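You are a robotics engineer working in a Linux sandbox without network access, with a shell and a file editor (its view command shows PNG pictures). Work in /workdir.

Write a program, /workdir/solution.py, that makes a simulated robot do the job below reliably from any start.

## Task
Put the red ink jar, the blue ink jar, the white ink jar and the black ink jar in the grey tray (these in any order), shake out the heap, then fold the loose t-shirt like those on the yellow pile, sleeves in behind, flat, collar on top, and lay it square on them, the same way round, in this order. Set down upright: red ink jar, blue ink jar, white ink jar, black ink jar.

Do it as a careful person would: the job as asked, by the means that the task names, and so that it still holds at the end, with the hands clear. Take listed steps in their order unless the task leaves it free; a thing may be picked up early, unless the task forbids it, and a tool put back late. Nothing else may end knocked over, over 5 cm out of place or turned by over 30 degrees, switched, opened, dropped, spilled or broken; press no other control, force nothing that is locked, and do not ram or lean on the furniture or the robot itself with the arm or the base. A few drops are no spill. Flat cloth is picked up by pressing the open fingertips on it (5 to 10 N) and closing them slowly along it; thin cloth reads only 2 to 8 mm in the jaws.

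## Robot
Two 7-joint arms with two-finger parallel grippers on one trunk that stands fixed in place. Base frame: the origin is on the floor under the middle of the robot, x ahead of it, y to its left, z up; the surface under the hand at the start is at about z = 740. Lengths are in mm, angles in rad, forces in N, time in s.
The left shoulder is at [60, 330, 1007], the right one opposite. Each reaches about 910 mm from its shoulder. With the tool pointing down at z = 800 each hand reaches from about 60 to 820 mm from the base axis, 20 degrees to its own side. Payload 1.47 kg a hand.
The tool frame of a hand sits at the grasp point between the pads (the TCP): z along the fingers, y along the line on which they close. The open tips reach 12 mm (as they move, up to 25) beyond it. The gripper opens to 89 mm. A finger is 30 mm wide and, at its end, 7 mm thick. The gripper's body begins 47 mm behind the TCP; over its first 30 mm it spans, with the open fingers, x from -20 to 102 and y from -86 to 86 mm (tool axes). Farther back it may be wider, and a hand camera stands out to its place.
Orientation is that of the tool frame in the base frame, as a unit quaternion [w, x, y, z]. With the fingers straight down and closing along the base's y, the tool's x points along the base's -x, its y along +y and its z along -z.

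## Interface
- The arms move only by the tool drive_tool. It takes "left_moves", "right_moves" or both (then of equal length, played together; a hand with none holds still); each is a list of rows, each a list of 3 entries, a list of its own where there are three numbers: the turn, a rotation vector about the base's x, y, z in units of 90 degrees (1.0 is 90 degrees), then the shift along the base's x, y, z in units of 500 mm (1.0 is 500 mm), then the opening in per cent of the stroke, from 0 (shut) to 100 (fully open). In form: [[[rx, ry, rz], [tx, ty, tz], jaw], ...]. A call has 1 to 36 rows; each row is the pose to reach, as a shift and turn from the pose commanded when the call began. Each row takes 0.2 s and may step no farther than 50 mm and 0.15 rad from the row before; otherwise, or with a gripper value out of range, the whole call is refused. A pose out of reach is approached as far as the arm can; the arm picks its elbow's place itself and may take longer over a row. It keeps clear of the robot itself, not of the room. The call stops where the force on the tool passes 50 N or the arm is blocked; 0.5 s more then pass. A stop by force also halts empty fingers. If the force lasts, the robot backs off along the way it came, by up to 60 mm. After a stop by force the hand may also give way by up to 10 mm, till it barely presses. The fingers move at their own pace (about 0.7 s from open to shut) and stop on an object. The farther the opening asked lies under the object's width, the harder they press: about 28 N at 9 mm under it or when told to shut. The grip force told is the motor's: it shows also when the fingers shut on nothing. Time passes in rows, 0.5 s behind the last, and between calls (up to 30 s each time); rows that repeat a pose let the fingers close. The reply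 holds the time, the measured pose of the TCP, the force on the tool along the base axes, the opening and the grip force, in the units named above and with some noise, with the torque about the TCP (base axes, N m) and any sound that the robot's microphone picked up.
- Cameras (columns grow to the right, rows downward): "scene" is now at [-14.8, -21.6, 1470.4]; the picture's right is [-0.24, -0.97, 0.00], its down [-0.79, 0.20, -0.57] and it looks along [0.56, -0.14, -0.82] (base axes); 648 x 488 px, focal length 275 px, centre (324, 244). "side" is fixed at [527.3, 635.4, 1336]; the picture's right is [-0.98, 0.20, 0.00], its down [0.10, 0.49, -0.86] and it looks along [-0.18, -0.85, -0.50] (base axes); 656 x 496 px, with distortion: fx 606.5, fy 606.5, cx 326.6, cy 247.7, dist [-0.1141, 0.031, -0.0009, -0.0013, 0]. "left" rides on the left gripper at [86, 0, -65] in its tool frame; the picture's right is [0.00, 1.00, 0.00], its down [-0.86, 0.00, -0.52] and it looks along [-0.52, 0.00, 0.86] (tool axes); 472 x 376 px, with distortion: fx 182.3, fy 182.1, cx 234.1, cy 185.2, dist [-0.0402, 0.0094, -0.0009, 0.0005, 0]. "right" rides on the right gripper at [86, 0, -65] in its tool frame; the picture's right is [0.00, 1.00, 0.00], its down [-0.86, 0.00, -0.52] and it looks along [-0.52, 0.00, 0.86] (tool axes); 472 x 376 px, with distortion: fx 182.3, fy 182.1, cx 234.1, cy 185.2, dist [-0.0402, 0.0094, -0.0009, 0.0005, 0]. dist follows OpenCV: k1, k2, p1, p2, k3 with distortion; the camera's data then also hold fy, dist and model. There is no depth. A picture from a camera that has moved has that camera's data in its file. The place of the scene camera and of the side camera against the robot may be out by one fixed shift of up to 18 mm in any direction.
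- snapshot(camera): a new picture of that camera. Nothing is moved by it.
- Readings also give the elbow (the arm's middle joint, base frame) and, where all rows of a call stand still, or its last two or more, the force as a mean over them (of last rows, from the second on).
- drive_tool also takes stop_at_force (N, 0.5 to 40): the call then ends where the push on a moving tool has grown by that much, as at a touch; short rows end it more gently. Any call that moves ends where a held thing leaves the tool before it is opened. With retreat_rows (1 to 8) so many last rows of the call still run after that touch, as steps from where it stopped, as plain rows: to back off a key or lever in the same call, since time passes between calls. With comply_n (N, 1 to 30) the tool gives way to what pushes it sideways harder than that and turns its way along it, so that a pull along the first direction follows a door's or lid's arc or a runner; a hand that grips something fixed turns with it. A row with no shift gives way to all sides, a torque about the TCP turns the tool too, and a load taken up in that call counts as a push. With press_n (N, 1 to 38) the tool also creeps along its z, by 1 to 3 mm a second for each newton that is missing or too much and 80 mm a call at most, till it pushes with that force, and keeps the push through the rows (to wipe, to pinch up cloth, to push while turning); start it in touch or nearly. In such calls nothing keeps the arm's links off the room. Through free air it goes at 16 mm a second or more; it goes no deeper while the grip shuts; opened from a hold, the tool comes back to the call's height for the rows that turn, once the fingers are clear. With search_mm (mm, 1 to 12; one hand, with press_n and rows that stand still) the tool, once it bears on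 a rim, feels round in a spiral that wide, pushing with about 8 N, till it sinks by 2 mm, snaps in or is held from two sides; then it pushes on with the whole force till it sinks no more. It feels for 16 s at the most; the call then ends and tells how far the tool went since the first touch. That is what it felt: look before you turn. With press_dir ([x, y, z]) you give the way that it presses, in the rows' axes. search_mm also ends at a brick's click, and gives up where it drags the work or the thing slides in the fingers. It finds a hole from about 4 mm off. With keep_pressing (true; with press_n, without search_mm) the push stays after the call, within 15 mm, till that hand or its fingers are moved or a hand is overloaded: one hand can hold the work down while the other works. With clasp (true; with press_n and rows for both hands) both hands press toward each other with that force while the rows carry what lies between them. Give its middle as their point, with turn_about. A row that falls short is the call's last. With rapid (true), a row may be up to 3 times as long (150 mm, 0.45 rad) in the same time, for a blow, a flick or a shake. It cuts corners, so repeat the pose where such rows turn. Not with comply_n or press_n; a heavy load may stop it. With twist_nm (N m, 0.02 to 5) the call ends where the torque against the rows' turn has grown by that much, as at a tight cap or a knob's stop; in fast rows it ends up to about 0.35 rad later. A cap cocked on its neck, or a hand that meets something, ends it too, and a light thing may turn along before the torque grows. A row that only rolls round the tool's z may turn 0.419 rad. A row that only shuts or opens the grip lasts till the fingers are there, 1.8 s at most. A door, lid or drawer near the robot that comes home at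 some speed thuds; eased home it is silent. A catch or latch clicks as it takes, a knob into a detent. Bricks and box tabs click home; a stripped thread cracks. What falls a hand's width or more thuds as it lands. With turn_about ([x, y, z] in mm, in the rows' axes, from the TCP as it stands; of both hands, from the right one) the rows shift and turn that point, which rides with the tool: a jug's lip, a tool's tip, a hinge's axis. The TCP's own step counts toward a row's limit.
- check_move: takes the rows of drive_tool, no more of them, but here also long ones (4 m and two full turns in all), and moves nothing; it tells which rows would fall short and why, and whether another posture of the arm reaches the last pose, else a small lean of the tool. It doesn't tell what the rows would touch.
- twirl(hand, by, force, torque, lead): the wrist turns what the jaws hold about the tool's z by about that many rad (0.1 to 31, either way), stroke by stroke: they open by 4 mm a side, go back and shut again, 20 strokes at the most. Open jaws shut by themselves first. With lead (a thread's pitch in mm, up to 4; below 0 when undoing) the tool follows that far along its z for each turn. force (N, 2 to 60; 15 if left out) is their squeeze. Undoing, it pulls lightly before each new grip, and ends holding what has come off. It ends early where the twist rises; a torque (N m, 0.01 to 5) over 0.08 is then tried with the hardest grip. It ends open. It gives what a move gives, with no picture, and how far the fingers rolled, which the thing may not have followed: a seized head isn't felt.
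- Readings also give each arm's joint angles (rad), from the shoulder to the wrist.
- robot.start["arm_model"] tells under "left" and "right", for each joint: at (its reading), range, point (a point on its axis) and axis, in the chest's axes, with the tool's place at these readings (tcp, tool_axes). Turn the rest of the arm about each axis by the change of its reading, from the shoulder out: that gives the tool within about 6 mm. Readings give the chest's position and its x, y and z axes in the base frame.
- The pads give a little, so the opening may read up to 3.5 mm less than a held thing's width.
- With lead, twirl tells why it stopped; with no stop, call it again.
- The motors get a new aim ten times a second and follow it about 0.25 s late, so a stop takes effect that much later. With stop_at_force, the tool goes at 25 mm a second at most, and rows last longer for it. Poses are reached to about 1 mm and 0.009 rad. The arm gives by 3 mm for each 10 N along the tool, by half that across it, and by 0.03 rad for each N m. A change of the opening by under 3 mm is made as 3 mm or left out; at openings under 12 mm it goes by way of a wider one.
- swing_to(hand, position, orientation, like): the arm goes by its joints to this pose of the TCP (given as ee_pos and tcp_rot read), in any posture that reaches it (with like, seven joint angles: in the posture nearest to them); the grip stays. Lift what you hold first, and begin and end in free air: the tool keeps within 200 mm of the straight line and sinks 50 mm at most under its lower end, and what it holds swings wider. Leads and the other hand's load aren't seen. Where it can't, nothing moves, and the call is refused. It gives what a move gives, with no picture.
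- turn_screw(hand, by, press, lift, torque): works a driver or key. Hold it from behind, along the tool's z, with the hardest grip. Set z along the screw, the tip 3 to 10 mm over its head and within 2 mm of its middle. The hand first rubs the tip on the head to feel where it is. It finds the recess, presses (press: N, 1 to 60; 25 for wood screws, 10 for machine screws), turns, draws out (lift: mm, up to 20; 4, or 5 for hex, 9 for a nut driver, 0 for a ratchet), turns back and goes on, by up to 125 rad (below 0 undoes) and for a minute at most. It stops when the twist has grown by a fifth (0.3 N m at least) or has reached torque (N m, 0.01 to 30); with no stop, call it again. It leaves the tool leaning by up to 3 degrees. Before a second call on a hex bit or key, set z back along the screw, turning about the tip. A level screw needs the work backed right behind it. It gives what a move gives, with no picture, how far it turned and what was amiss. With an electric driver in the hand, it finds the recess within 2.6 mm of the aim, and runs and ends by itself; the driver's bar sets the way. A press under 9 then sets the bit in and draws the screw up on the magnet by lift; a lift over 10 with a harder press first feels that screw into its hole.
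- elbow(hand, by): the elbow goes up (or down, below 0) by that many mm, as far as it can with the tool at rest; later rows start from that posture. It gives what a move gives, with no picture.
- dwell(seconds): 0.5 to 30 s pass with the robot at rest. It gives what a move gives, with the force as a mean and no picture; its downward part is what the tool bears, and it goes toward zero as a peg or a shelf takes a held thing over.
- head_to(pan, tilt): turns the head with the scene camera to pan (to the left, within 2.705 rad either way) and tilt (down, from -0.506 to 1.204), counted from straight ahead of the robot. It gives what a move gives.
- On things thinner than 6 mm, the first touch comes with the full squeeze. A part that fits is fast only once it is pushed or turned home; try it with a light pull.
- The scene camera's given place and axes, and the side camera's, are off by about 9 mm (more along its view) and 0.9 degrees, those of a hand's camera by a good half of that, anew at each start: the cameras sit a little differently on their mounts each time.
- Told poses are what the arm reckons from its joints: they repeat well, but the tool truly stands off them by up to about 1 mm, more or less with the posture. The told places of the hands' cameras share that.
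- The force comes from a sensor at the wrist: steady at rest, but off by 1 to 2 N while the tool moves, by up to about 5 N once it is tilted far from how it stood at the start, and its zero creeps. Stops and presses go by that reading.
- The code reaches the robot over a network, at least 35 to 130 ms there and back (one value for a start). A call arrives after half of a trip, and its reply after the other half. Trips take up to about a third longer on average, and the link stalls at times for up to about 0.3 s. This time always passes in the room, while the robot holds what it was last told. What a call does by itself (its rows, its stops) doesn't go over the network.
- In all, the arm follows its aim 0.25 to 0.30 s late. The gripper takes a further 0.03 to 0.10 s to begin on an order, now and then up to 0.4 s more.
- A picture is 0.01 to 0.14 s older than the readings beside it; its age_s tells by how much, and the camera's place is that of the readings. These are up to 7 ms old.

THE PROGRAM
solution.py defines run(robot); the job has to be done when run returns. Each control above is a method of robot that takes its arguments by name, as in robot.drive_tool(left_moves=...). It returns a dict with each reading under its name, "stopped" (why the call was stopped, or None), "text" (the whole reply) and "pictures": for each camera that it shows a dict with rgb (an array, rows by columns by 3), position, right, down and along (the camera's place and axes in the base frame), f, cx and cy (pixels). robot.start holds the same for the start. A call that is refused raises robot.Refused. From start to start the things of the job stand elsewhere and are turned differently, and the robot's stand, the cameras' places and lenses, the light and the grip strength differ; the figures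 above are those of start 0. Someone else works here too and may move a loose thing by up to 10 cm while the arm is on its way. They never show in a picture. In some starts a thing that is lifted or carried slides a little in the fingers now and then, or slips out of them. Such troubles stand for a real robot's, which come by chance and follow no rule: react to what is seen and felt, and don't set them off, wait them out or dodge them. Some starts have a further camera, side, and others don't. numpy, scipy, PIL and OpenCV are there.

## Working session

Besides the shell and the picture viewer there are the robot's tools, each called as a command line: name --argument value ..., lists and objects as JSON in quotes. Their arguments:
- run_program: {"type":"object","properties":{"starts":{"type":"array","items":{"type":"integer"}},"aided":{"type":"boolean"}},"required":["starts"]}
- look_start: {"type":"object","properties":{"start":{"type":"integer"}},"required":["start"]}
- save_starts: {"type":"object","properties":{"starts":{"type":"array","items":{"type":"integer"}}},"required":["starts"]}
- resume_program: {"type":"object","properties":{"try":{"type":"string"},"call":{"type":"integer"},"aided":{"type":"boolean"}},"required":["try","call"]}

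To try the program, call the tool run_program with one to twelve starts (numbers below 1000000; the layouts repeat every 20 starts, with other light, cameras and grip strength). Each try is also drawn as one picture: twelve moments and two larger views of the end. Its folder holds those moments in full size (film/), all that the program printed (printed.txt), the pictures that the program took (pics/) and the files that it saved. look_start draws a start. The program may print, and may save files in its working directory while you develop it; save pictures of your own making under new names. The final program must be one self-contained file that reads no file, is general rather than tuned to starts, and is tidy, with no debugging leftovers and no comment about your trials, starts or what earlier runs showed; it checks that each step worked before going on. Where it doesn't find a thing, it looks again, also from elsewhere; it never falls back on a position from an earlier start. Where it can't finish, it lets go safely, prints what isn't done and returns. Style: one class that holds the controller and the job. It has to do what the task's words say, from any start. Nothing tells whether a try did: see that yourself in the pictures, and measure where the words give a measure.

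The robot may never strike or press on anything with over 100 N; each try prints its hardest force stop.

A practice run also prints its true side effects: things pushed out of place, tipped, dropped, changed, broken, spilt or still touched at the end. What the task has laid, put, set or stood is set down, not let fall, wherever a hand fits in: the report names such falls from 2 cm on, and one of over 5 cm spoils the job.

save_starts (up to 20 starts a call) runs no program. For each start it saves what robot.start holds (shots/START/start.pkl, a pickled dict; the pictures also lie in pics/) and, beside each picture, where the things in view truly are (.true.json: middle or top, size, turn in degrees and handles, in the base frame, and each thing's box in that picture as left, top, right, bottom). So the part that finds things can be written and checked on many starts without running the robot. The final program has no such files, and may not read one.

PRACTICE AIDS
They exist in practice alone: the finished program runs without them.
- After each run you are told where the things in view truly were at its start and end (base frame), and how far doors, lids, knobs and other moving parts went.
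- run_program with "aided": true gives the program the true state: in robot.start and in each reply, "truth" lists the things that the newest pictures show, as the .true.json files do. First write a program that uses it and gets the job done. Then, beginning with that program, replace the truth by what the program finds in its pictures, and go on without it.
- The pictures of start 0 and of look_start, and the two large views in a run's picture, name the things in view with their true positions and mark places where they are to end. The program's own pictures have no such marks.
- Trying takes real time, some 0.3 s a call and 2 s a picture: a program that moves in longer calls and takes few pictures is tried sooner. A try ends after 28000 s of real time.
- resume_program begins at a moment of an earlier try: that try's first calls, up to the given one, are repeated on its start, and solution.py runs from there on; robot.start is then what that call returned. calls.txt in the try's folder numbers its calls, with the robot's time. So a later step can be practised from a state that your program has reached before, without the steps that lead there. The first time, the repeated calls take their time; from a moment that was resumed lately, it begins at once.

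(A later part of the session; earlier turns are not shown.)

View /tmp/a.png

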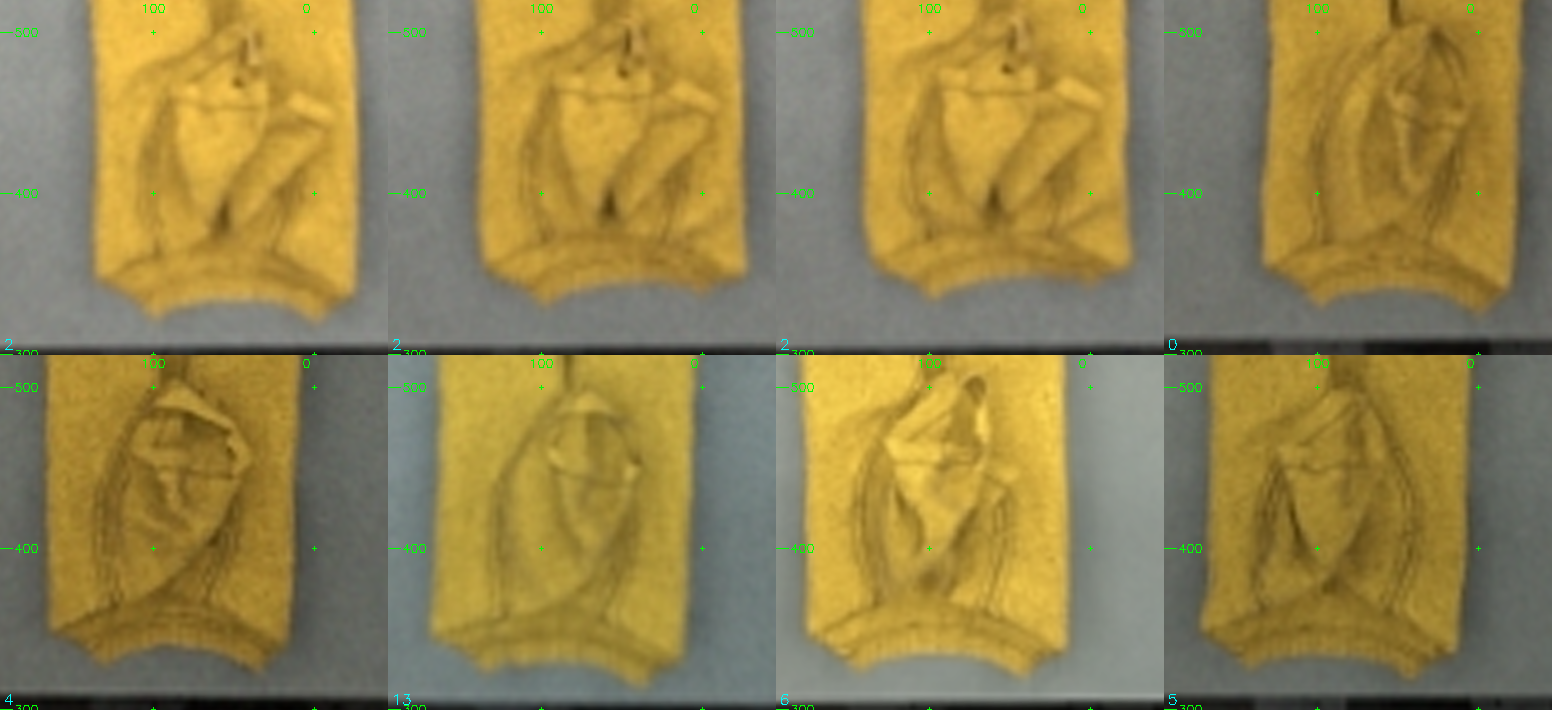

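```bash
cd /workdir; ls; wc -l src/*.py dev/*.py; cat src/a_head.py
```

```text
__pycache__
dev
old
pics
runs
shots
solution.py
src
start0
   241 src/a_head.py
   186 src/b_vision.py
   160 src/c_jars.py
    73 src/d_pile.py
   234 src/e_shake.py
   165 src/f_fold.py
    61 dev/base0.py
   119 dev/base1.py
    30 dev/cam.py
     4 dev/ed.py
    74 dev/exp.py
    94 dev/hook.py
    40 dev/kin.py
    33 dev/kmock.py
    13 dev/lg.py
    34 dev/mock.py
    13 dev/mont.py
     5 dev/params.py
    16 dev/seq.py
    16 dev/stages.py
    21 dev/t1.py
    14 dev/t2.py
     8 dev/t3.py
    40 dev/t_jars.py
     6 dev/t_mock.py
    16 dev/t_wall.py
    16 dev/tab.py
     7 dev/view.py
    21 dev/x.py
  1760 total
"""Put four ink jars in the tray, shake out a t-shirt, fold it and lay it on the pile.

Lengths are in mm and angles in degrees, in the robot's base frame.  A pose is the
array [x, y, z, yaw, lean_x, lean_y, jaw]: the TCP, the turn about the vertical (at 180
the fingers close along y and the camera is on the far side), how far the fingers lean
from straight down toward +x and +y, and the opening.
"""
import cv2
import numpy as np
from scipy.optimize import least_squares
from scipy.spatial.transform import Rotation

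HANDS = ("left", "right")
SIDE = {"left": 1, "right": -1}
TABLE_GUESS = 740.0
JAW_OPEN = 89.0
FAST = 140.0
CLEAR = 135.0
PIXEL = 1.5
SHOULDER = (60.0, 330.0, 1007.0)
TIP_TO_WRIST = 272.0
WRIST_OFFSET = 76.0
REACH = 632.0

JAR_COLOURS = ("red", "blue", "white", "black")
JAR_RADIUS = 21.0
LID_HEIGHT = 60.0
TRAY_HALF = 75.0
TRAY_FLOOR = 13.0
TRAY_RIM = 34.0
SLOT_OFFSET = 35.0

HEM_WIDTH = (280.0, 350.0)
SHIRT_LENGTH = (400.0, 450.0)
SLEEVE_REACH = 245.0
BITE = 18.0


class Job:
    """The controller of both arms, the perception and the steps of the job."""

    def __init__(self, robot):
        self.robot = robot
        self.state = dict(robot.start)
        self.aim = {hand: self.measured(hand, 0.0, JAW_OPEN) for hand in HANDS}
        self.table = dict.fromkeys(HANDS, TABLE_GUESS)
        self.mount = {hand: np.zeros(6) for hand in HANDS}
        self.grey = {}
        self.grip_yaw = dict.fromkeys(HANDS, 180.0)
        self.pile = None
        self.lane = None
        self.tray_side = np.zeros((0, 2))

    # ------------------------------------------------------------------ geometry

    @staticmethod
    def unit(vector):
        return np.asarray(vector, float) / np.linalg.norm(vector)

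    @staticmethod
    def heading(angle):
        return np.array([np.cos(np.radians(angle)), np.sin(np.radians(angle))])

    @staticmethod
    def bearing(vector):
        return np.degrees(np.arctan2(vector[1], vector[0]))

    @staticmethod
    def left_of(vector):
        return np.array([-vector[1], vector[0]])

    @staticmethod
    def orientation(yaw, lean_x, lean_y):
        lean = Rotation.from_rotvec([lean_y, -lean_x, 0], degrees=True)
        return lean * Rotation.from_euler("yz", [180, yaw], degrees=True)

    @staticmethod
    def tip_length(jaw):
        """How far the fingertips reach beyond the TCP at an opening."""
        return np.interp(jaw, [0, 15, 30, 45, 60, 75, 89], [25.2, 25.7, 25.4, 24.1, 21.4, 17.6, 12.7])

    def yaw_along(self, direction, near):
        """The yaw nearest to `near` at which the fingers close along a direction."""
        return near + (self.bearing(direction) - near + 180) % 180 - 90

    @staticmethod
    def pose(x, y, z, yaw=180.0, lean=(0, 0), jaw=0.0):
        return np.array([x, y, z, yaw, *lean, jaw], float)

    def tips_at(self, hand, xy, height, yaw, lean=(0, 0), jaw=0.0):
        """The pose with the fingertips over xy and their lowest corner at a height over the table."""
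        axes = self.orientation(yaw, *lean).as_matrix()
        reach = axes[:, 2] * self.tip_length(jaw)
        corner = abs(axes[2, 0]) * 13 + abs(axes[2, 1]) * (jaw / 2 + 5)
        return self.pose(*(xy - reach[:2]), self.table[hand] + height + corner - reach[2], yaw, lean, jaw)

    def tips(self, hand):
        """Where a hand's fingertips are: their xy, and their lowest corner's height over the table."""
        aim = self.aim[hand]
        offset = aim[:3] - self.tips_at(hand, np.zeros(2), 0, aim[3], aim[4:6], aim[6])[:3]
        return offset[:2], offset[2]

    @staticmethod
    def shoulder(hand):
        return np.multiply(SHOULDER, [1, SIDE[hand], 1])

    def reaches(self, hand, xy, height, lean):
        """Whether an arm is long enough to put its fingertips at a place with a lean."""
        fingers = self.orientation(0, *lean).apply([0, 0, 1])
        wrist = np.array([*xy, self.table[hand] + height]) - TIP_TO_WRIST * fingers - self.shoulder(hand)
        return np.hypot(wrist @ fingers, np.linalg.norm(np.cross(wrist, fingers)) - WRIST_OFFSET) < REACH

    def reach_lean(self, hand, xy, height=0.0, lean=(0, 0), line=None, most=50):
        """A lean, added to as far as the arm needs it to reach a place: along a line, or away from the shoulder."""
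        offset = xy - self.shoulder(hand)[:2]
        line = self.unit(offset) if line is None else line * np.sign(line @ offset)
        leans = [lean + line * more for more in range(most + 1)]
        return next((each for each in leans if self.reaches(hand, xy, height, each)), leans[-1])

    def shifted(self, hand, dx=0.0, dy=0.0, dz=0.0, jaw=None):
        pose = self.aim[hand] + [dx, dy, dz, 0, 0, 0, 0]
        if jaw is not None:
            pose[6] = jaw
        return pose

    # -------------------------------------------------------------------- motion

    def measured(self, hand, near_yaw, jaw):
        w, x, y, z = self.state[f"{hand}_tcp_rot"]
        turn = Rotation.from_quat([x, y, z, w])
        fingers = turn.apply([0, 0, 1])
        level = max(np.hypot(*fingers[:2]), 1e-9)
        lean = fingers[:2] / level * np.degrees(np.arctan2(level, -fingers[2]))
        yaw = -(self.orientation(0, *lean).inv() * turn).as_rotvec(degrees=True)[2]
        return self.pose(*self.state[f"{hand}_ee_pos"], near_yaw + (yaw - near_yaw + 180) % 360 - 180, lean, jaw)

    def move(self, paths, step=45.0, **options):
        """Drive the hands together through their lists of poses; True if they got to the end."""
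        rapid = step > 50
        turn_step = 22.0 if rapid else 7.5
        tracks = {hand: [self.aim[hand]] for hand in paths}
        for goals in zip(*paths.values()):
            legs = {hand: goal - tracks[hand][-1] for hand, goal in zip(paths, goals)}
            rows = max(max(np.linalg.norm(leg[:3]) / step, np.linalg.norm(leg[3:6]) / turn_step)
                       for leg in legs.values())
            rows = max(1, int(np.ceil(rows - 1e-6)))
            for hand, leg in legs.items():
                tracks[hand] += list(tracks[hand][-1] + np.outer(np.arange(1, rows + 1) / rows, leg))
        if rapid:
            options["rapid"] = True
        length = len(next(iter(tracks.values())))
        return all(self.play({hand: track[first:first + 36] for hand, track in tracks.items()}, options)
                   for first in range(1, length, 36))

    def play(self, tracks, options):
        moves = {}
        for hand, track in tracks.items():
            undo = self.orientation(*self.aim[hand][3:6]).inv()
            moves[f"{hand}_moves"] = [[((self.orientation(*pose[3:6]) * undo).as_rotvec() / (np.pi / 2)).tolist(),
                                       ((pose[:3] - self.aim[hand][:3]) / 500).tolist(),
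                                       float(np.clip(100 * pose[6] / JAW_OPEN, 0, 100))] for pose in track]
        self.state.update(self.robot.drive_tool(**moves, **options))
        now = {hand: self.measured(hand, (self.aim[hand][3] + track[-1][3]) / 2, track[-1][6])
               for hand, track in tracks.items()}
        arrived = not self.state["stopped"] and all(
            np.linalg.norm(now[hand][:3] - track[-1][:3]) < 13 and np.linalg.norm(now[hand][3:6] - track[-1][3:6]) < 6
            for hand, track in tracks.items())
        for hand, track in tracks.items():
            self.aim[hand] = track[-1].copy() if arrived else now[hand]
        return arrived

    def opening(self, hand):
        return self.state[f"{hand}_opening"]

    def raise_elbows(self):
        """Bring an elbow that has wandered to a side back up, where it is clear of the wall and the other arm."""
        for hand in HANDS:
            aside = self.left_of(self.unit(self.aim[hand][:2] - self.shoulder(hand)[:2]))
            if abs((self.state[f"{hand}_elbow"] - self.shoulder(hand))[:2] @ aside) > 60:
                self.state.update(self.robot.elbow(hand=hand, by=200))

    def rest_pose(self, hand):
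        return self.pose(470, 45 + SIDE[hand] * 295, self.table[hand] + 260, jaw=self.aim[hand][6])

    def raised(self, hand, height):
        """The pose that has a hand's fingertips straight above where they are, at least at a height."""
        xy, now = self.tips(hand)
        aim, height = self.aim[hand], max(height, now)
        return self.tips_at(hand, xy, height, aim[3], self.reach_lean(hand, xy, height, aim[4:6]), aim[6])

    def posture(self, hand, goal):
        """Joint angles for a pose.  The upper arm points at a far hand; for a near hand, which puts the elbow
        behind the shoulder, it stays straight ahead, so that the elbow does not swing out to the wall."""
        model = self.robot.start["arm_model"][hand]
        offset = goal[:2] - self.shoulder(hand)[:2]
        turn = -SIDE[hand] * np.radians(self.bearing(offset))
        first = np.interp(np.linalg.norm(offset), [400, 520], [0.1, turn])

        def misfit(angles):
            arm, shift = Rotation.identity(), np.array(self.state["chest position"], float)
            for axis, point, change in zip(model["axis"], model["point"], np.r_[first, angles] - model["at"]):
                joint = Rotation.from_rotvec(self.unit(axis) * change)
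                arm, shift = arm * joint, shift + arm.apply(point - joint.apply(point))
            tool = arm * Rotation.from_matrix(np.transpose(model["tool_axes"]))
            return np.r_[(shift + arm.apply(model["tcp"]) - goal[:3]) / 300,
                         (tool * self.orientation(*goal[3:6]).inv()).as_rotvec()]

        guess = [0, turn - first, 2, 0, 1.2, turn + SIDE[hand] * np.radians(goal[3] - 180)]
        return [float(angle) for angle in (first, *least_squares(misfit, guess).x)]

    def swing(self, hand, goal):
        """Take an arm by its joints to a pose."""
        try:
            self.state.update(self.robot.swing_to(hand=hand, position=goal[:3].tolist(), like=self.posture(hand, goal),
                                                  orientation=np.roll(self.orientation(*goal[3:6]).as_quat(), 1).tolist()))
        except self.robot.Refused:
            return
        now = self.measured(hand, goal[3], self.aim[hand][6])
        self.aim[hand] = np.r_[goal[:6], now[6]] if np.linalg.norm(now[:6] - goal[:6]) < 3 else now

    def travel(self, **goals):
        """Take the hands up clear of the things on the table, and then to their goals or else to rest."""
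        goals = {hand: goals.get(hand, self.rest_pose(hand)) for hand in sorted(HANDS, key=lambda hand: hand in goals)}
        if min(self.tips(hand)[1] for hand in HANDS) < CLEAR - 10:
            self.move({hand: [self.raised(hand, CLEAR)] for hand in HANDS}, FAST)
        for hand, goal in goals.items():
            above = goal + [0, 0, max(0, self.table[hand] + CLEAR + 25 - goal[2]), 0, 0, 0, 0]
            if np.linalg.norm(above[:6] - self.aim[hand][:6]) > 5:
                self.swing(hand, above)
        return self.move({hand: [goal, goal] for hand, goal in goals.items()})

    def touch(self, hand, xy, expected):
        """Feel with the shut fingers for a surface at about a height over the table; its z, or None."""
        if not self.travel(**{hand: self.tips_at(hand, xy, max(expected + 60, 100), 180)}):
            return None
        self.move({hand: [self.tips_at(hand, xy, expected + 22, 180)]}, 20)
        touched = not self.move({hand: [self.shifted(hand, dz=-45)]}, 3, stop_at_force=3)
        z = self.aim[hand][2] - self.tip_length(0) + 0.1 * self.state[f"{hand}_ft_force"][2]
        self.move({hand: [self.shifted(hand, dz=40)]})
        return z if touched else None
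```

```bash
cd /workdir; cat src/b_vision.py src/c_jars.py
```

```text
    # -------------------------------------------------------------------- vision

    def snapshot(self, camera):
        reply = self.robot.snapshot(camera=camera)
        self.state.update(reply)
        picture = dict(reply["pictures"][camera], mount=self.mount.get(camera, np.zeros(6)))
        picture["free"] = np.ones(picture["rgb"].shape[:2], np.uint8)
        if camera in HANDS:
            self.mask_gripper(picture, camera)
        picture["grey"] = self.table_grey(picture, camera)
        return picture

    def mask_gripper(self, picture, hand):
        """Mark the pixels that the hand's own fingers and body may cover."""
        gap = self.opening(hand) / 2
        tip = self.tip_length(2 * gap) + 6
        parts = [[(x, side * y, z) for x in (-18, 18)
                  for y, z in ((gap - 5, tip), (gap + 13, tip), (gap - 5, -30), (gap + 24, -30))] for side in (1, -1)]
        parts.append([(x, y, z) for x in (-20, 24) for y in (-90, 90) for z in (-30, -50)])
        pose = self.measured(hand, 0, 0)
        for part in parts:
            pixels = self.project(picture, pose[:3] + self.orientation(*pose[3:6]).apply(part))
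            cv2.fillConvexPoly(picture["free"], cv2.convexHull(pixels.astype(np.int32)), 0)

    def viewpoint(self, hand, xy, height, yaw=180.0, lean=(0, 0)):
        """The pose that has a hand's camera over xy at a height over the table."""
        offset = self.orientation(yaw, *lean).apply([86, 0, -65])
        return self.pose(*(np.array([*xy, self.table[hand] + height]) - offset), yaw, lean, JAW_OPEN)

    def look_from(self, hand, pose):
        """Take a picture from a pose, with the other hand out of the way."""
        self.travel(**{hand: pose})
        return self.snapshot(hand)

    @staticmethod
    def camera_frame(picture):
        """A camera's place and axes (as rows), with the correction of its mount."""
        axes = np.array([picture["right"], picture["down"], picture["along"]], float)
        shift, turn = picture["mount"][:3], picture["mount"][3:]
        return picture["position"] + shift @ axes, Rotation.from_rotvec(turn, degrees=True).as_matrix() @ axes

    def project(self, picture, points):
        place, axes = self.camera_frame(picture)
        local = (points - place) @ axes.T
        depth = np.maximum(local[..., 2], 1e-3)
        x, y = np.clip(local[..., 0] / depth, -3, 3), np.clip(local[..., 1] / depth, -3, 3)
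        k1, k2, p1, p2, k3 = picture.get("dist", np.zeros(5))
        r2 = x * x + y * y
        gain = 1 + r2 * (k1 + r2 * (k2 + r2 * k3))
        x, y = x * gain + 2 * p1 * x * y + p2 * (r2 + 2 * x * x), y * gain + p1 * (r2 + 2 * y * y) + 2 * p2 * x * y
        return np.stack([picture["f"] * x + picture["cx"], picture.get("fy", picture["f"]) * y + picture["cy"]], -1)

    def sample(self, picture, xy, z):
        """A picture's colours at a grid of places on a level plane, and where it shows them."""
        pixels = self.project(picture, np.dstack([xy, np.full(xy.shape[:2], z)])).astype(np.float32)
        rgb = cv2.remap(np.asarray(picture["rgb"], np.float32), pixels, None, cv2.INTER_LINEAR,
                        borderMode=cv2.BORDER_REPLICATE)
        return rgb, cv2.remap(picture["free"], pixels, None, cv2.INTER_NEAREST) > 0

    def table_grey(self, picture, camera):
        """The colour in which a camera shows the bare table, from its last picture that had much of it."""
        grid = np.stack(np.meshgrid(np.arange(330, 800, 5.0), np.arange(-420, 500, 5.0)), -1)
        rgb, valid = self.sample(picture, grid, TABLE_GUESS)
        greyish = valid & (np.ptp(rgb, axis=-1) < 0.33 * rgb.max(-1)) & (rgb.max(-1) > 50)
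        if greyish.mean() > 0.15:
            self.grey[camera] = np.median(rgb[greyish], 0)
        return self.grey.get(camera, np.full(3, 120, np.float32))

    def top_view(self, picture, z, centre, half):
        """Resample a picture on a level plane.  Returns the colours, scaled so that the table's grey is 1,
        where they are valid, and the base xy of each cell; columns run along x and rows along y."""
        ticks = np.arange(-half, half + PIXEL / 2, PIXEL)
        xy = np.stack(np.meshgrid(centre[0] + ticks, centre[1] + ticks), -1)
        rgb, valid = self.sample(picture, xy, z)
        return cv2.GaussianBlur(rgb, (0, 0), 0.8) / picture["grey"], valid, xy

    @staticmethod
    def disc(radius):
        size = 2 * int(round(radius / PIXEL)) + 1
        return cv2.getStructuringElement(cv2.MORPH_ELLIPSE, (size, size))

    @staticmethod
    def colour_masks(rgb):
        """Where a top view is yellow, red, blue, white or black."""
        red, green, blue = np.moveaxis(rgb, -1, 0)
        high, low = rgb.max(-1), rgb.min(-1)
        return {
            "yellow": (green - blue > 0.41 * green + 0.03) & (green > 0.58 * red) & (red > 0.95 * green),
            "red": (red > 1.7 * green + 0.06) & (red > 1.5 * blue + 0.06),
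            "blue": (blue > 1.25 * red + 0.04) & (blue > 1.06 * green),
            "white": (low > 1.25) & (high - low < 0.25 * high),
            "grey": (0.75 < low) & (high < 1.25) & (high - low < 0.15),
            "black": (0.2 < high) & (high < 0.68) & (high - low < 0.35 * high + 0.03),
        }

    def cloth_pieces(self, picture, z, centre, half, leave_out=None):
        """The pieces of yellow cloth in a picture, largest first, each with its outline and its print."""
        rgb, valid, xy = self.top_view(picture, z, centre, half)
        masks = self.colour_masks(rgb)
        cloth = (masks["yellow"] & valid).astype(np.uint8)
        if leave_out is not None:
            cv2.fillConvexPoly(cloth, np.round((leave_out - xy[0, 0]) / PIXEL).astype(np.int32), 0)
        cloth = cv2.morphologyEx(cloth, cv2.MORPH_OPEN, self.disc(4))
        hulls = np.zeros_like(cloth)
        for contour in cv2.findContours(cloth, cv2.RETR_EXTERNAL, cv2.CHAIN_APPROX_SIMPLE)[0]:
            cv2.fillConvexPoly(hulls, cv2.convexHull(contour), 1)
        printed = (masks["white"] | masks["red"] | masks["blue"]) & valid & (hulls > 0)
        cloth = cv2.morphologyEx(cloth | printed, cv2.MORPH_CLOSE, self.disc(3))
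        pieces = []
        for contour in cv2.findContours(cloth, cv2.RETR_EXTERNAL, cv2.CHAIN_APPROX_NONE)[0]:
            area = cv2.contourArea(contour, oriented=True) * PIXEL ** 2
            if abs(area) < 8000:
                continue
            inside = cv2.drawContours(np.zeros_like(cloth), [contour], 0, 1, cv2.FILLED) > 0
            cells = contour[::1 if area > 0 else -1, 0]
            piece = {"outline": xy[cells[:, 1], cells[:, 0]], "area": abs(area), "centre": xy[inside].mean(0),
                     "cut": not valid[cv2.dilate(inside.astype(np.uint8), self.disc(3)) > 0].all(),
                     "print": xy[inside & printed]}
            for colour in ("red", "blue"):
                piece[colour] = xy[inside & masks[colour]]
            pieces.append(piece)
        return sorted(pieces, key=lambda piece: -piece["area"])

    def calibrate(self, hand, centre, z, find_marks):
        """Correct a hand camera's mount from several views of two marks that lie at a known height near a place."""
        self.mount[hand] = np.zeros(6)
        pictures, pixels, points = [], [], None
        for yaw, offset, height, lean in ((90, (-60, -50), 200, (0, -12)), (135, (130, -40), 270, (0, 0)),
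                                          (180, (-40, 110), 230, (22, 0)), (225, (150, 20), 280, (0, 0)),
                                          (270, (-40, 100), 210, (0, -5))):
            pose = self.viewpoint(hand, centre + offset, z - self.table[hand] + height, yaw, lean)
            picture = self.look_from(hand, pose)
            marks = find_marks(picture)
            if marks is not None:
                points = np.c_[marks, [z, z]]
                pictures.append(picture)
                pixels.append(self.project(picture, points))
        if len(pictures) < 4:
            return False

        def misfit(values):
            mount, marks = values[:6], np.c_[values[6:10].reshape(2, 2), [values[10]] * 2]
            errors = [self.project(dict(picture, mount=mount), marks) - seen for picture, seen in zip(pictures, pixels)]
            return np.r_[np.ravel(errors) / 0.4, mount / [4, 4, 4, 0.4, 0.4, 0.4], (values[10] - z) / 2]

        fit = least_squares(misfit, np.r_[np.zeros(6), points[:, :2].ravel(), z])
        self.log('  calib', hand, len(pictures), round(z, 1), fit.x.round(2), np.abs(fit.fun).max().round(2))
        if np.abs(fit.fun).max() > 6:
            return False
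        self.mount[hand] = fit.x[:6]
        return True

    def feel_table(self):
        """Touch a bare place of the table to learn its height as each arm reckons it."""
        for spot in ((520, 60), (620, 0), (450, 150)):
            picture = self.look_from("left", self.viewpoint("left", spot, 500, lean=(11, 0)))
            rgb, valid, xy = self.top_view(picture, TABLE_GUESS, spot, 400)
            bare = cv2.morphologyEx((self.colour_masks(rgb)["grey"] & valid).astype(np.uint8), cv2.MORPH_CLOSE, self.disc(3))
            room = cv2.distanceTransform(bare, cv2.DIST_L2, 5) * PIXEL
            for hand in HANDS:
                room *= np.linalg.norm(xy - self.shoulder(hand)[:2], axis=-1) < 680
            if room.max() > 35:
                heights = {hand: self.touch(hand, xy.reshape(-1, 2)[room.argmax()], 0) for hand in HANDS}
                if all(heights.values()) and np.ptp(list(heights.values())) < 3:
                    self.table = heights
                    return True
        return False

    @staticmethod
    def profile(outline, origin, along, across, first, last):
        """For stations every 5 mm along an axis: the station and the outline's least and greatest offset."""
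        stations, offsets = (outline - origin) @ along, (outline - origin) @ across
        rows = []
        for station in np.arange(first, last + 1, 5.0):
            near = offsets[np.abs(stations - station) < 1.5]
            if len(near):
                rows.append([station, near.min(), near.max()])
        return np.array(rows).reshape(-1, 3).T

    @staticmethod
    def fit_line(stations, offsets):
        """Slope and intercept of a line, little swayed by outliers."""
        fit = least_squares(lambda line: line[0] * stations + line[1] - offsets, [0, np.median(offsets)],
                            loss="cauchy", f_scale=2.0)
        return fit.x

    # ---------------------------------------------------------------------- jars

    def find_lids(self, picture, centre, half):
        """The places of the jars' lids in a picture, by colour: discs that stand out on nearly all sides."""
        rgb, valid, xy = self.top_view(picture, self.table["right"] + LID_HEIGHT - 1, centre, half)
        masks = self.colour_masks(rgb)
        logs = np.log(rgb + 0.12)
        contrasts = {"red": logs[..., 0] - logs[..., 1], "blue": logs[..., 2] - logs[..., 0],
                     "white": logs.min(-1), "black": -logs.max(-1)}
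        cells = np.stack(np.meshgrid(*[np.arange(-22, 23) * PIXEL] * 2))
        depth = JAR_RADIUS - np.hypot(*cells)
        sectors = []
        for sector in range(8):
            edge = ((self.bearing(cells) - 45 * sector) % 360 < 45) * depth * np.exp(-depth ** 2 / 24)
            sectors.append(np.where(edge > 0, edge / edge[edge > 0].sum(), -edge / edge[edge < 0].sum()))
        core = self.disc(JAR_RADIUS - 5).astype(np.float32)
        lids = {}
        for colour in JAR_COLOURS:
            sides = np.sort([cv2.filter2D(contrasts[colour], -1, kernel) for kernel in sectors], 0)
            filled = cv2.filter2D((masks[colour] & valid).astype(np.float32), -1, core / core.sum(),
                                  borderType=cv2.BORDER_CONSTANT) > 0.85
            score = sides[1:5].mean(0) * filled
            if score.max() > 0.33:
                peak = score > 0.9 * score.max()
                peak &= np.linalg.norm(xy - xy.reshape(-1, 2)[score.argmax()], axis=-1) < 8
                lids[colour] = xy[peak].mean(0)
        return lids

    def lid_marks(self, picture, centre):
        lids = self.find_lids(picture, centre, 150)
        return [lids["red"], lids["blue"]] if "red" in lids and "blue" in lids else None

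    def find_tray(self, picture, centre, half):
        """The middle and the turn of the tray: a square rim that is darker than what lies round it."""
        rgb, valid, xy = self.top_view(picture, self.table["right"] + TRAY_RIM, centre, half)
        light = np.clip(rgb.max(-1), 0.5, 0.85)
        cells = np.stack(np.meshgrid(*[np.arange(-76, 77) * PIXEL] * 2), -1)
        seen = cv2.erode(valid.astype(np.uint8), self.disc(TRAY_HALF + 10), borderValue=0) > 0

        def match(angle):
            sides = []
            for quarter in range(4):
                outward = self.heading(angle + 90 * quarter)
                depth = cells @ outward - TRAY_HALF
                kernel = (np.abs(cells @ self.left_of(outward)) < TRAY_HALF - 12) * depth * np.exp(-depth ** 2 / 18)
                sides.append(cv2.filter2D(light, -1, (2 * kernel / np.abs(kernel).sum()).astype(np.float32)))
            score = (np.min(sides, 0) + np.mean(sides, 0)) * (seen & (np.min(sides, 0) > 0.04)) / 2
            best = np.unravel_index(score.argmax(), score.shape)
            return score[best], angle, best

        rough = max(map(match, range(-45, 45, 6)))[1]
        score, angle, best = max(map(match, (rough - 2, rough, rough + 2)))
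        if score < 0.09:
            return None
        corners = [xy[best] + 2 ** 0.5 * self.heading(angle + 45 + 90 * quarter) * TRAY_HALF for quarter in range(4)]
        return {"centre": xy[best], "angle": angle, "corners": np.array(corners)}

    def survey_jars(self, around, wanted):
        """Look down on the tray and the jars, from further places while the tray or a wanted jar is not seen.
        A black lid does not stand out from the tray's floor, so it counts only outside the tray."""
        lids, tray = {}, None
        for offset in ((0, 0), (-80, 50), (80, 30), (-20, 170), (150, 200), (0, 400)):
            spot = around + offset
            picture = self.look_from("right", self.viewpoint("right", spot + [45, 0], 360, lean=(14, 0)))
            lids = {**self.find_lids(picture, spot, 260), **lids}
            tray = tray or self.find_tray(picture, spot, 260)
            if tray and "black" in lids and cv2.pointPolygonTest(np.float32(tray["corners"]), lids["black"].tolist(), False) > 0:
                del lids["black"]
            if tray and all(colour in lids for colour in wanted):
                break
        return lids, tray

    def grasp_yaw(self, neighbours):
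        """The yaw at which the open fingers keep farthest from neighbours, given as offsets from the jar."""
        def room(yaw):
            across, closing = self.heading(yaw), self.heading(yaw + 90)
            gaps = [np.hypot(max(abs(offset @ across) - 15, 0), max(abs(offset @ closing) - 48, 0)) - JAR_RADIUS
                    for offset in neighbours]
            return min(gaps + [22]) - 0.01 * abs(yaw - 180)
        return max(range(120, 251, 5), key=room)

    def holds_jar(self):
        return abs(self.opening("right") - 2 * JAR_RADIUS) < 5

    def take_jar(self, colour, xy, yaw):
        """Look at a jar from right above it and grip it by its lid; returns its place, or None."""
        hand = "right"
        for height in (135, 230):
            picture = self.look_from(hand, self.viewpoint(hand, xy, LID_HEIGHT + height, yaw))
            seen = self.find_lids(picture, xy, 70).get(colour)
            if seen is not None:
                break
        if seen is None or np.linalg.norm(seen - xy) > 20:
            return None
        over, near, down = (self.tips_at(hand, seen, height, yaw, jaw=68)
                            for height in (LID_HEIGHT + 35, LID_HEIGHT + 10, TRAY_RIM + 4))
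        if self.move({hand: [over, near]}) and self.move({hand: [down]}, 5, stop_at_force=5):
            self.move({hand: [self.shifted(hand, jaw=0)]})
            if self.holds_jar():
                return seen
            self.move({hand: [self.shifted(hand, jaw=68)]})
        return None

    def carry_jar(self, xy, slot, others):
        """Carry the jar low to a slot of the tray and set it down by touch; True if it got there."""
        hand, way = "right", slot - xy
        in_the_way = any(np.linalg.norm(xy + way * np.clip((place - xy) @ way / (way @ way), 0, 1) - place) < 50
                         for place in others)
        lift = LID_HEIGHT + 2 if in_the_way else TRAY_RIM - 1
        lowest = self.aim[hand][2] - 14
        carried = self.move({hand: [self.shifted(hand, dz=lift), self.shifted(hand, *way, lift),
                                    self.shifted(hand, *way, 14)]}, 35)
        if self.holds_jar():
            self.move({hand: [self.shifted(hand, dz=lowest - self.aim[hand][2])]}, 3, stop_at_force=3)
        carried = carried and self.holds_jar()
        self.move({hand: [self.shifted(hand, jaw=58)]})
        return carried

    def jar_stands_at(self, xy):
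        """Whether the fingers feel the lid of an upright jar in the tray at a place."""
        top = self.touch("right", xy, LID_HEIGHT - 10)
        return top is not None and abs(top - self.table["right"] - LID_HEIGHT - 4) < 4

    def put_jars_in_tray(self):
        """Stand each jar in a corner of the tray, the nearest jar first and the farthest corners first."""
        around, placed, calibrated = np.array([490.0, -250.0]), {}, False
        tries = dict.fromkeys(JAR_COLOURS, 0)
        for _ in range(14):
            lids, tray = self.survey_jars(around, [colour for colour in JAR_COLOURS if colour not in placed])
            if tray is None:
                return False
            around = (tray["centre"] + np.mean([tray["centre"], *lids.values()], 0)) / 2
            if not calibrated and not placed and "red" in lids and "blue" in lids:
                centre = (lids["red"] + lids["blue"]) / 2
                calibrated = self.calibrate("right", centre, self.table["right"] + LID_HEIGHT - 1,
                                            lambda picture: self.lid_marks(picture, centre))
                self.tray_side = np.array([xy + [0, 2 * JAR_RADIUS] for xy in lids.values()])
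                continue
            places = {**{colour: tray["centre"] + offset for colour, offset in placed.items()}, **lids}
            slots = tray["centre"] + (tray["corners"] - tray["centre"]) * SLOT_OFFSET / TRAY_HALF
            placed = {colour: xy - tray["centre"] for colour, xy in places.items()
                      if np.linalg.norm(slots - xy, axis=1).min() < 14}
            waiting = [colour for colour in places if colour not in placed]
            if not waiting:
                self.tray_side = np.vstack([self.tray_side, tray["corners"]])
                return len(placed) == len(JAR_COLOURS)
            colour = min(waiting, key=lambda name: (tries[name] // 2, np.linalg.norm(places[name] - tray["centre"])))
            tries[colour] += 1
            xy = places.pop(colour)
            free = [slot for slot in slots if all(np.linalg.norm(slot - place) > 50 for place in places.values())]
            if not free:
                return False
            onward = self.unit(tray["centre"] - np.mean([lids[name] for name in waiting], 0) + 1e-3)
            last_row = max(slot @ onward for slot in free) - SLOT_OFFSET
            slot = min((slot for slot in free if slot @ onward > last_row), key=lambda slot: np.linalg.norm(slot - xy))
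            xy = self.take_jar(colour, xy, self.grasp_yaw([place - end for place in places.values() for end in (xy, slot)]))
            if xy is not None and self.carry_jar(xy, slot, places.values()) and self.jar_stands_at(slot):
                placed[colour] = slot - tray["centre"]
        return False
```

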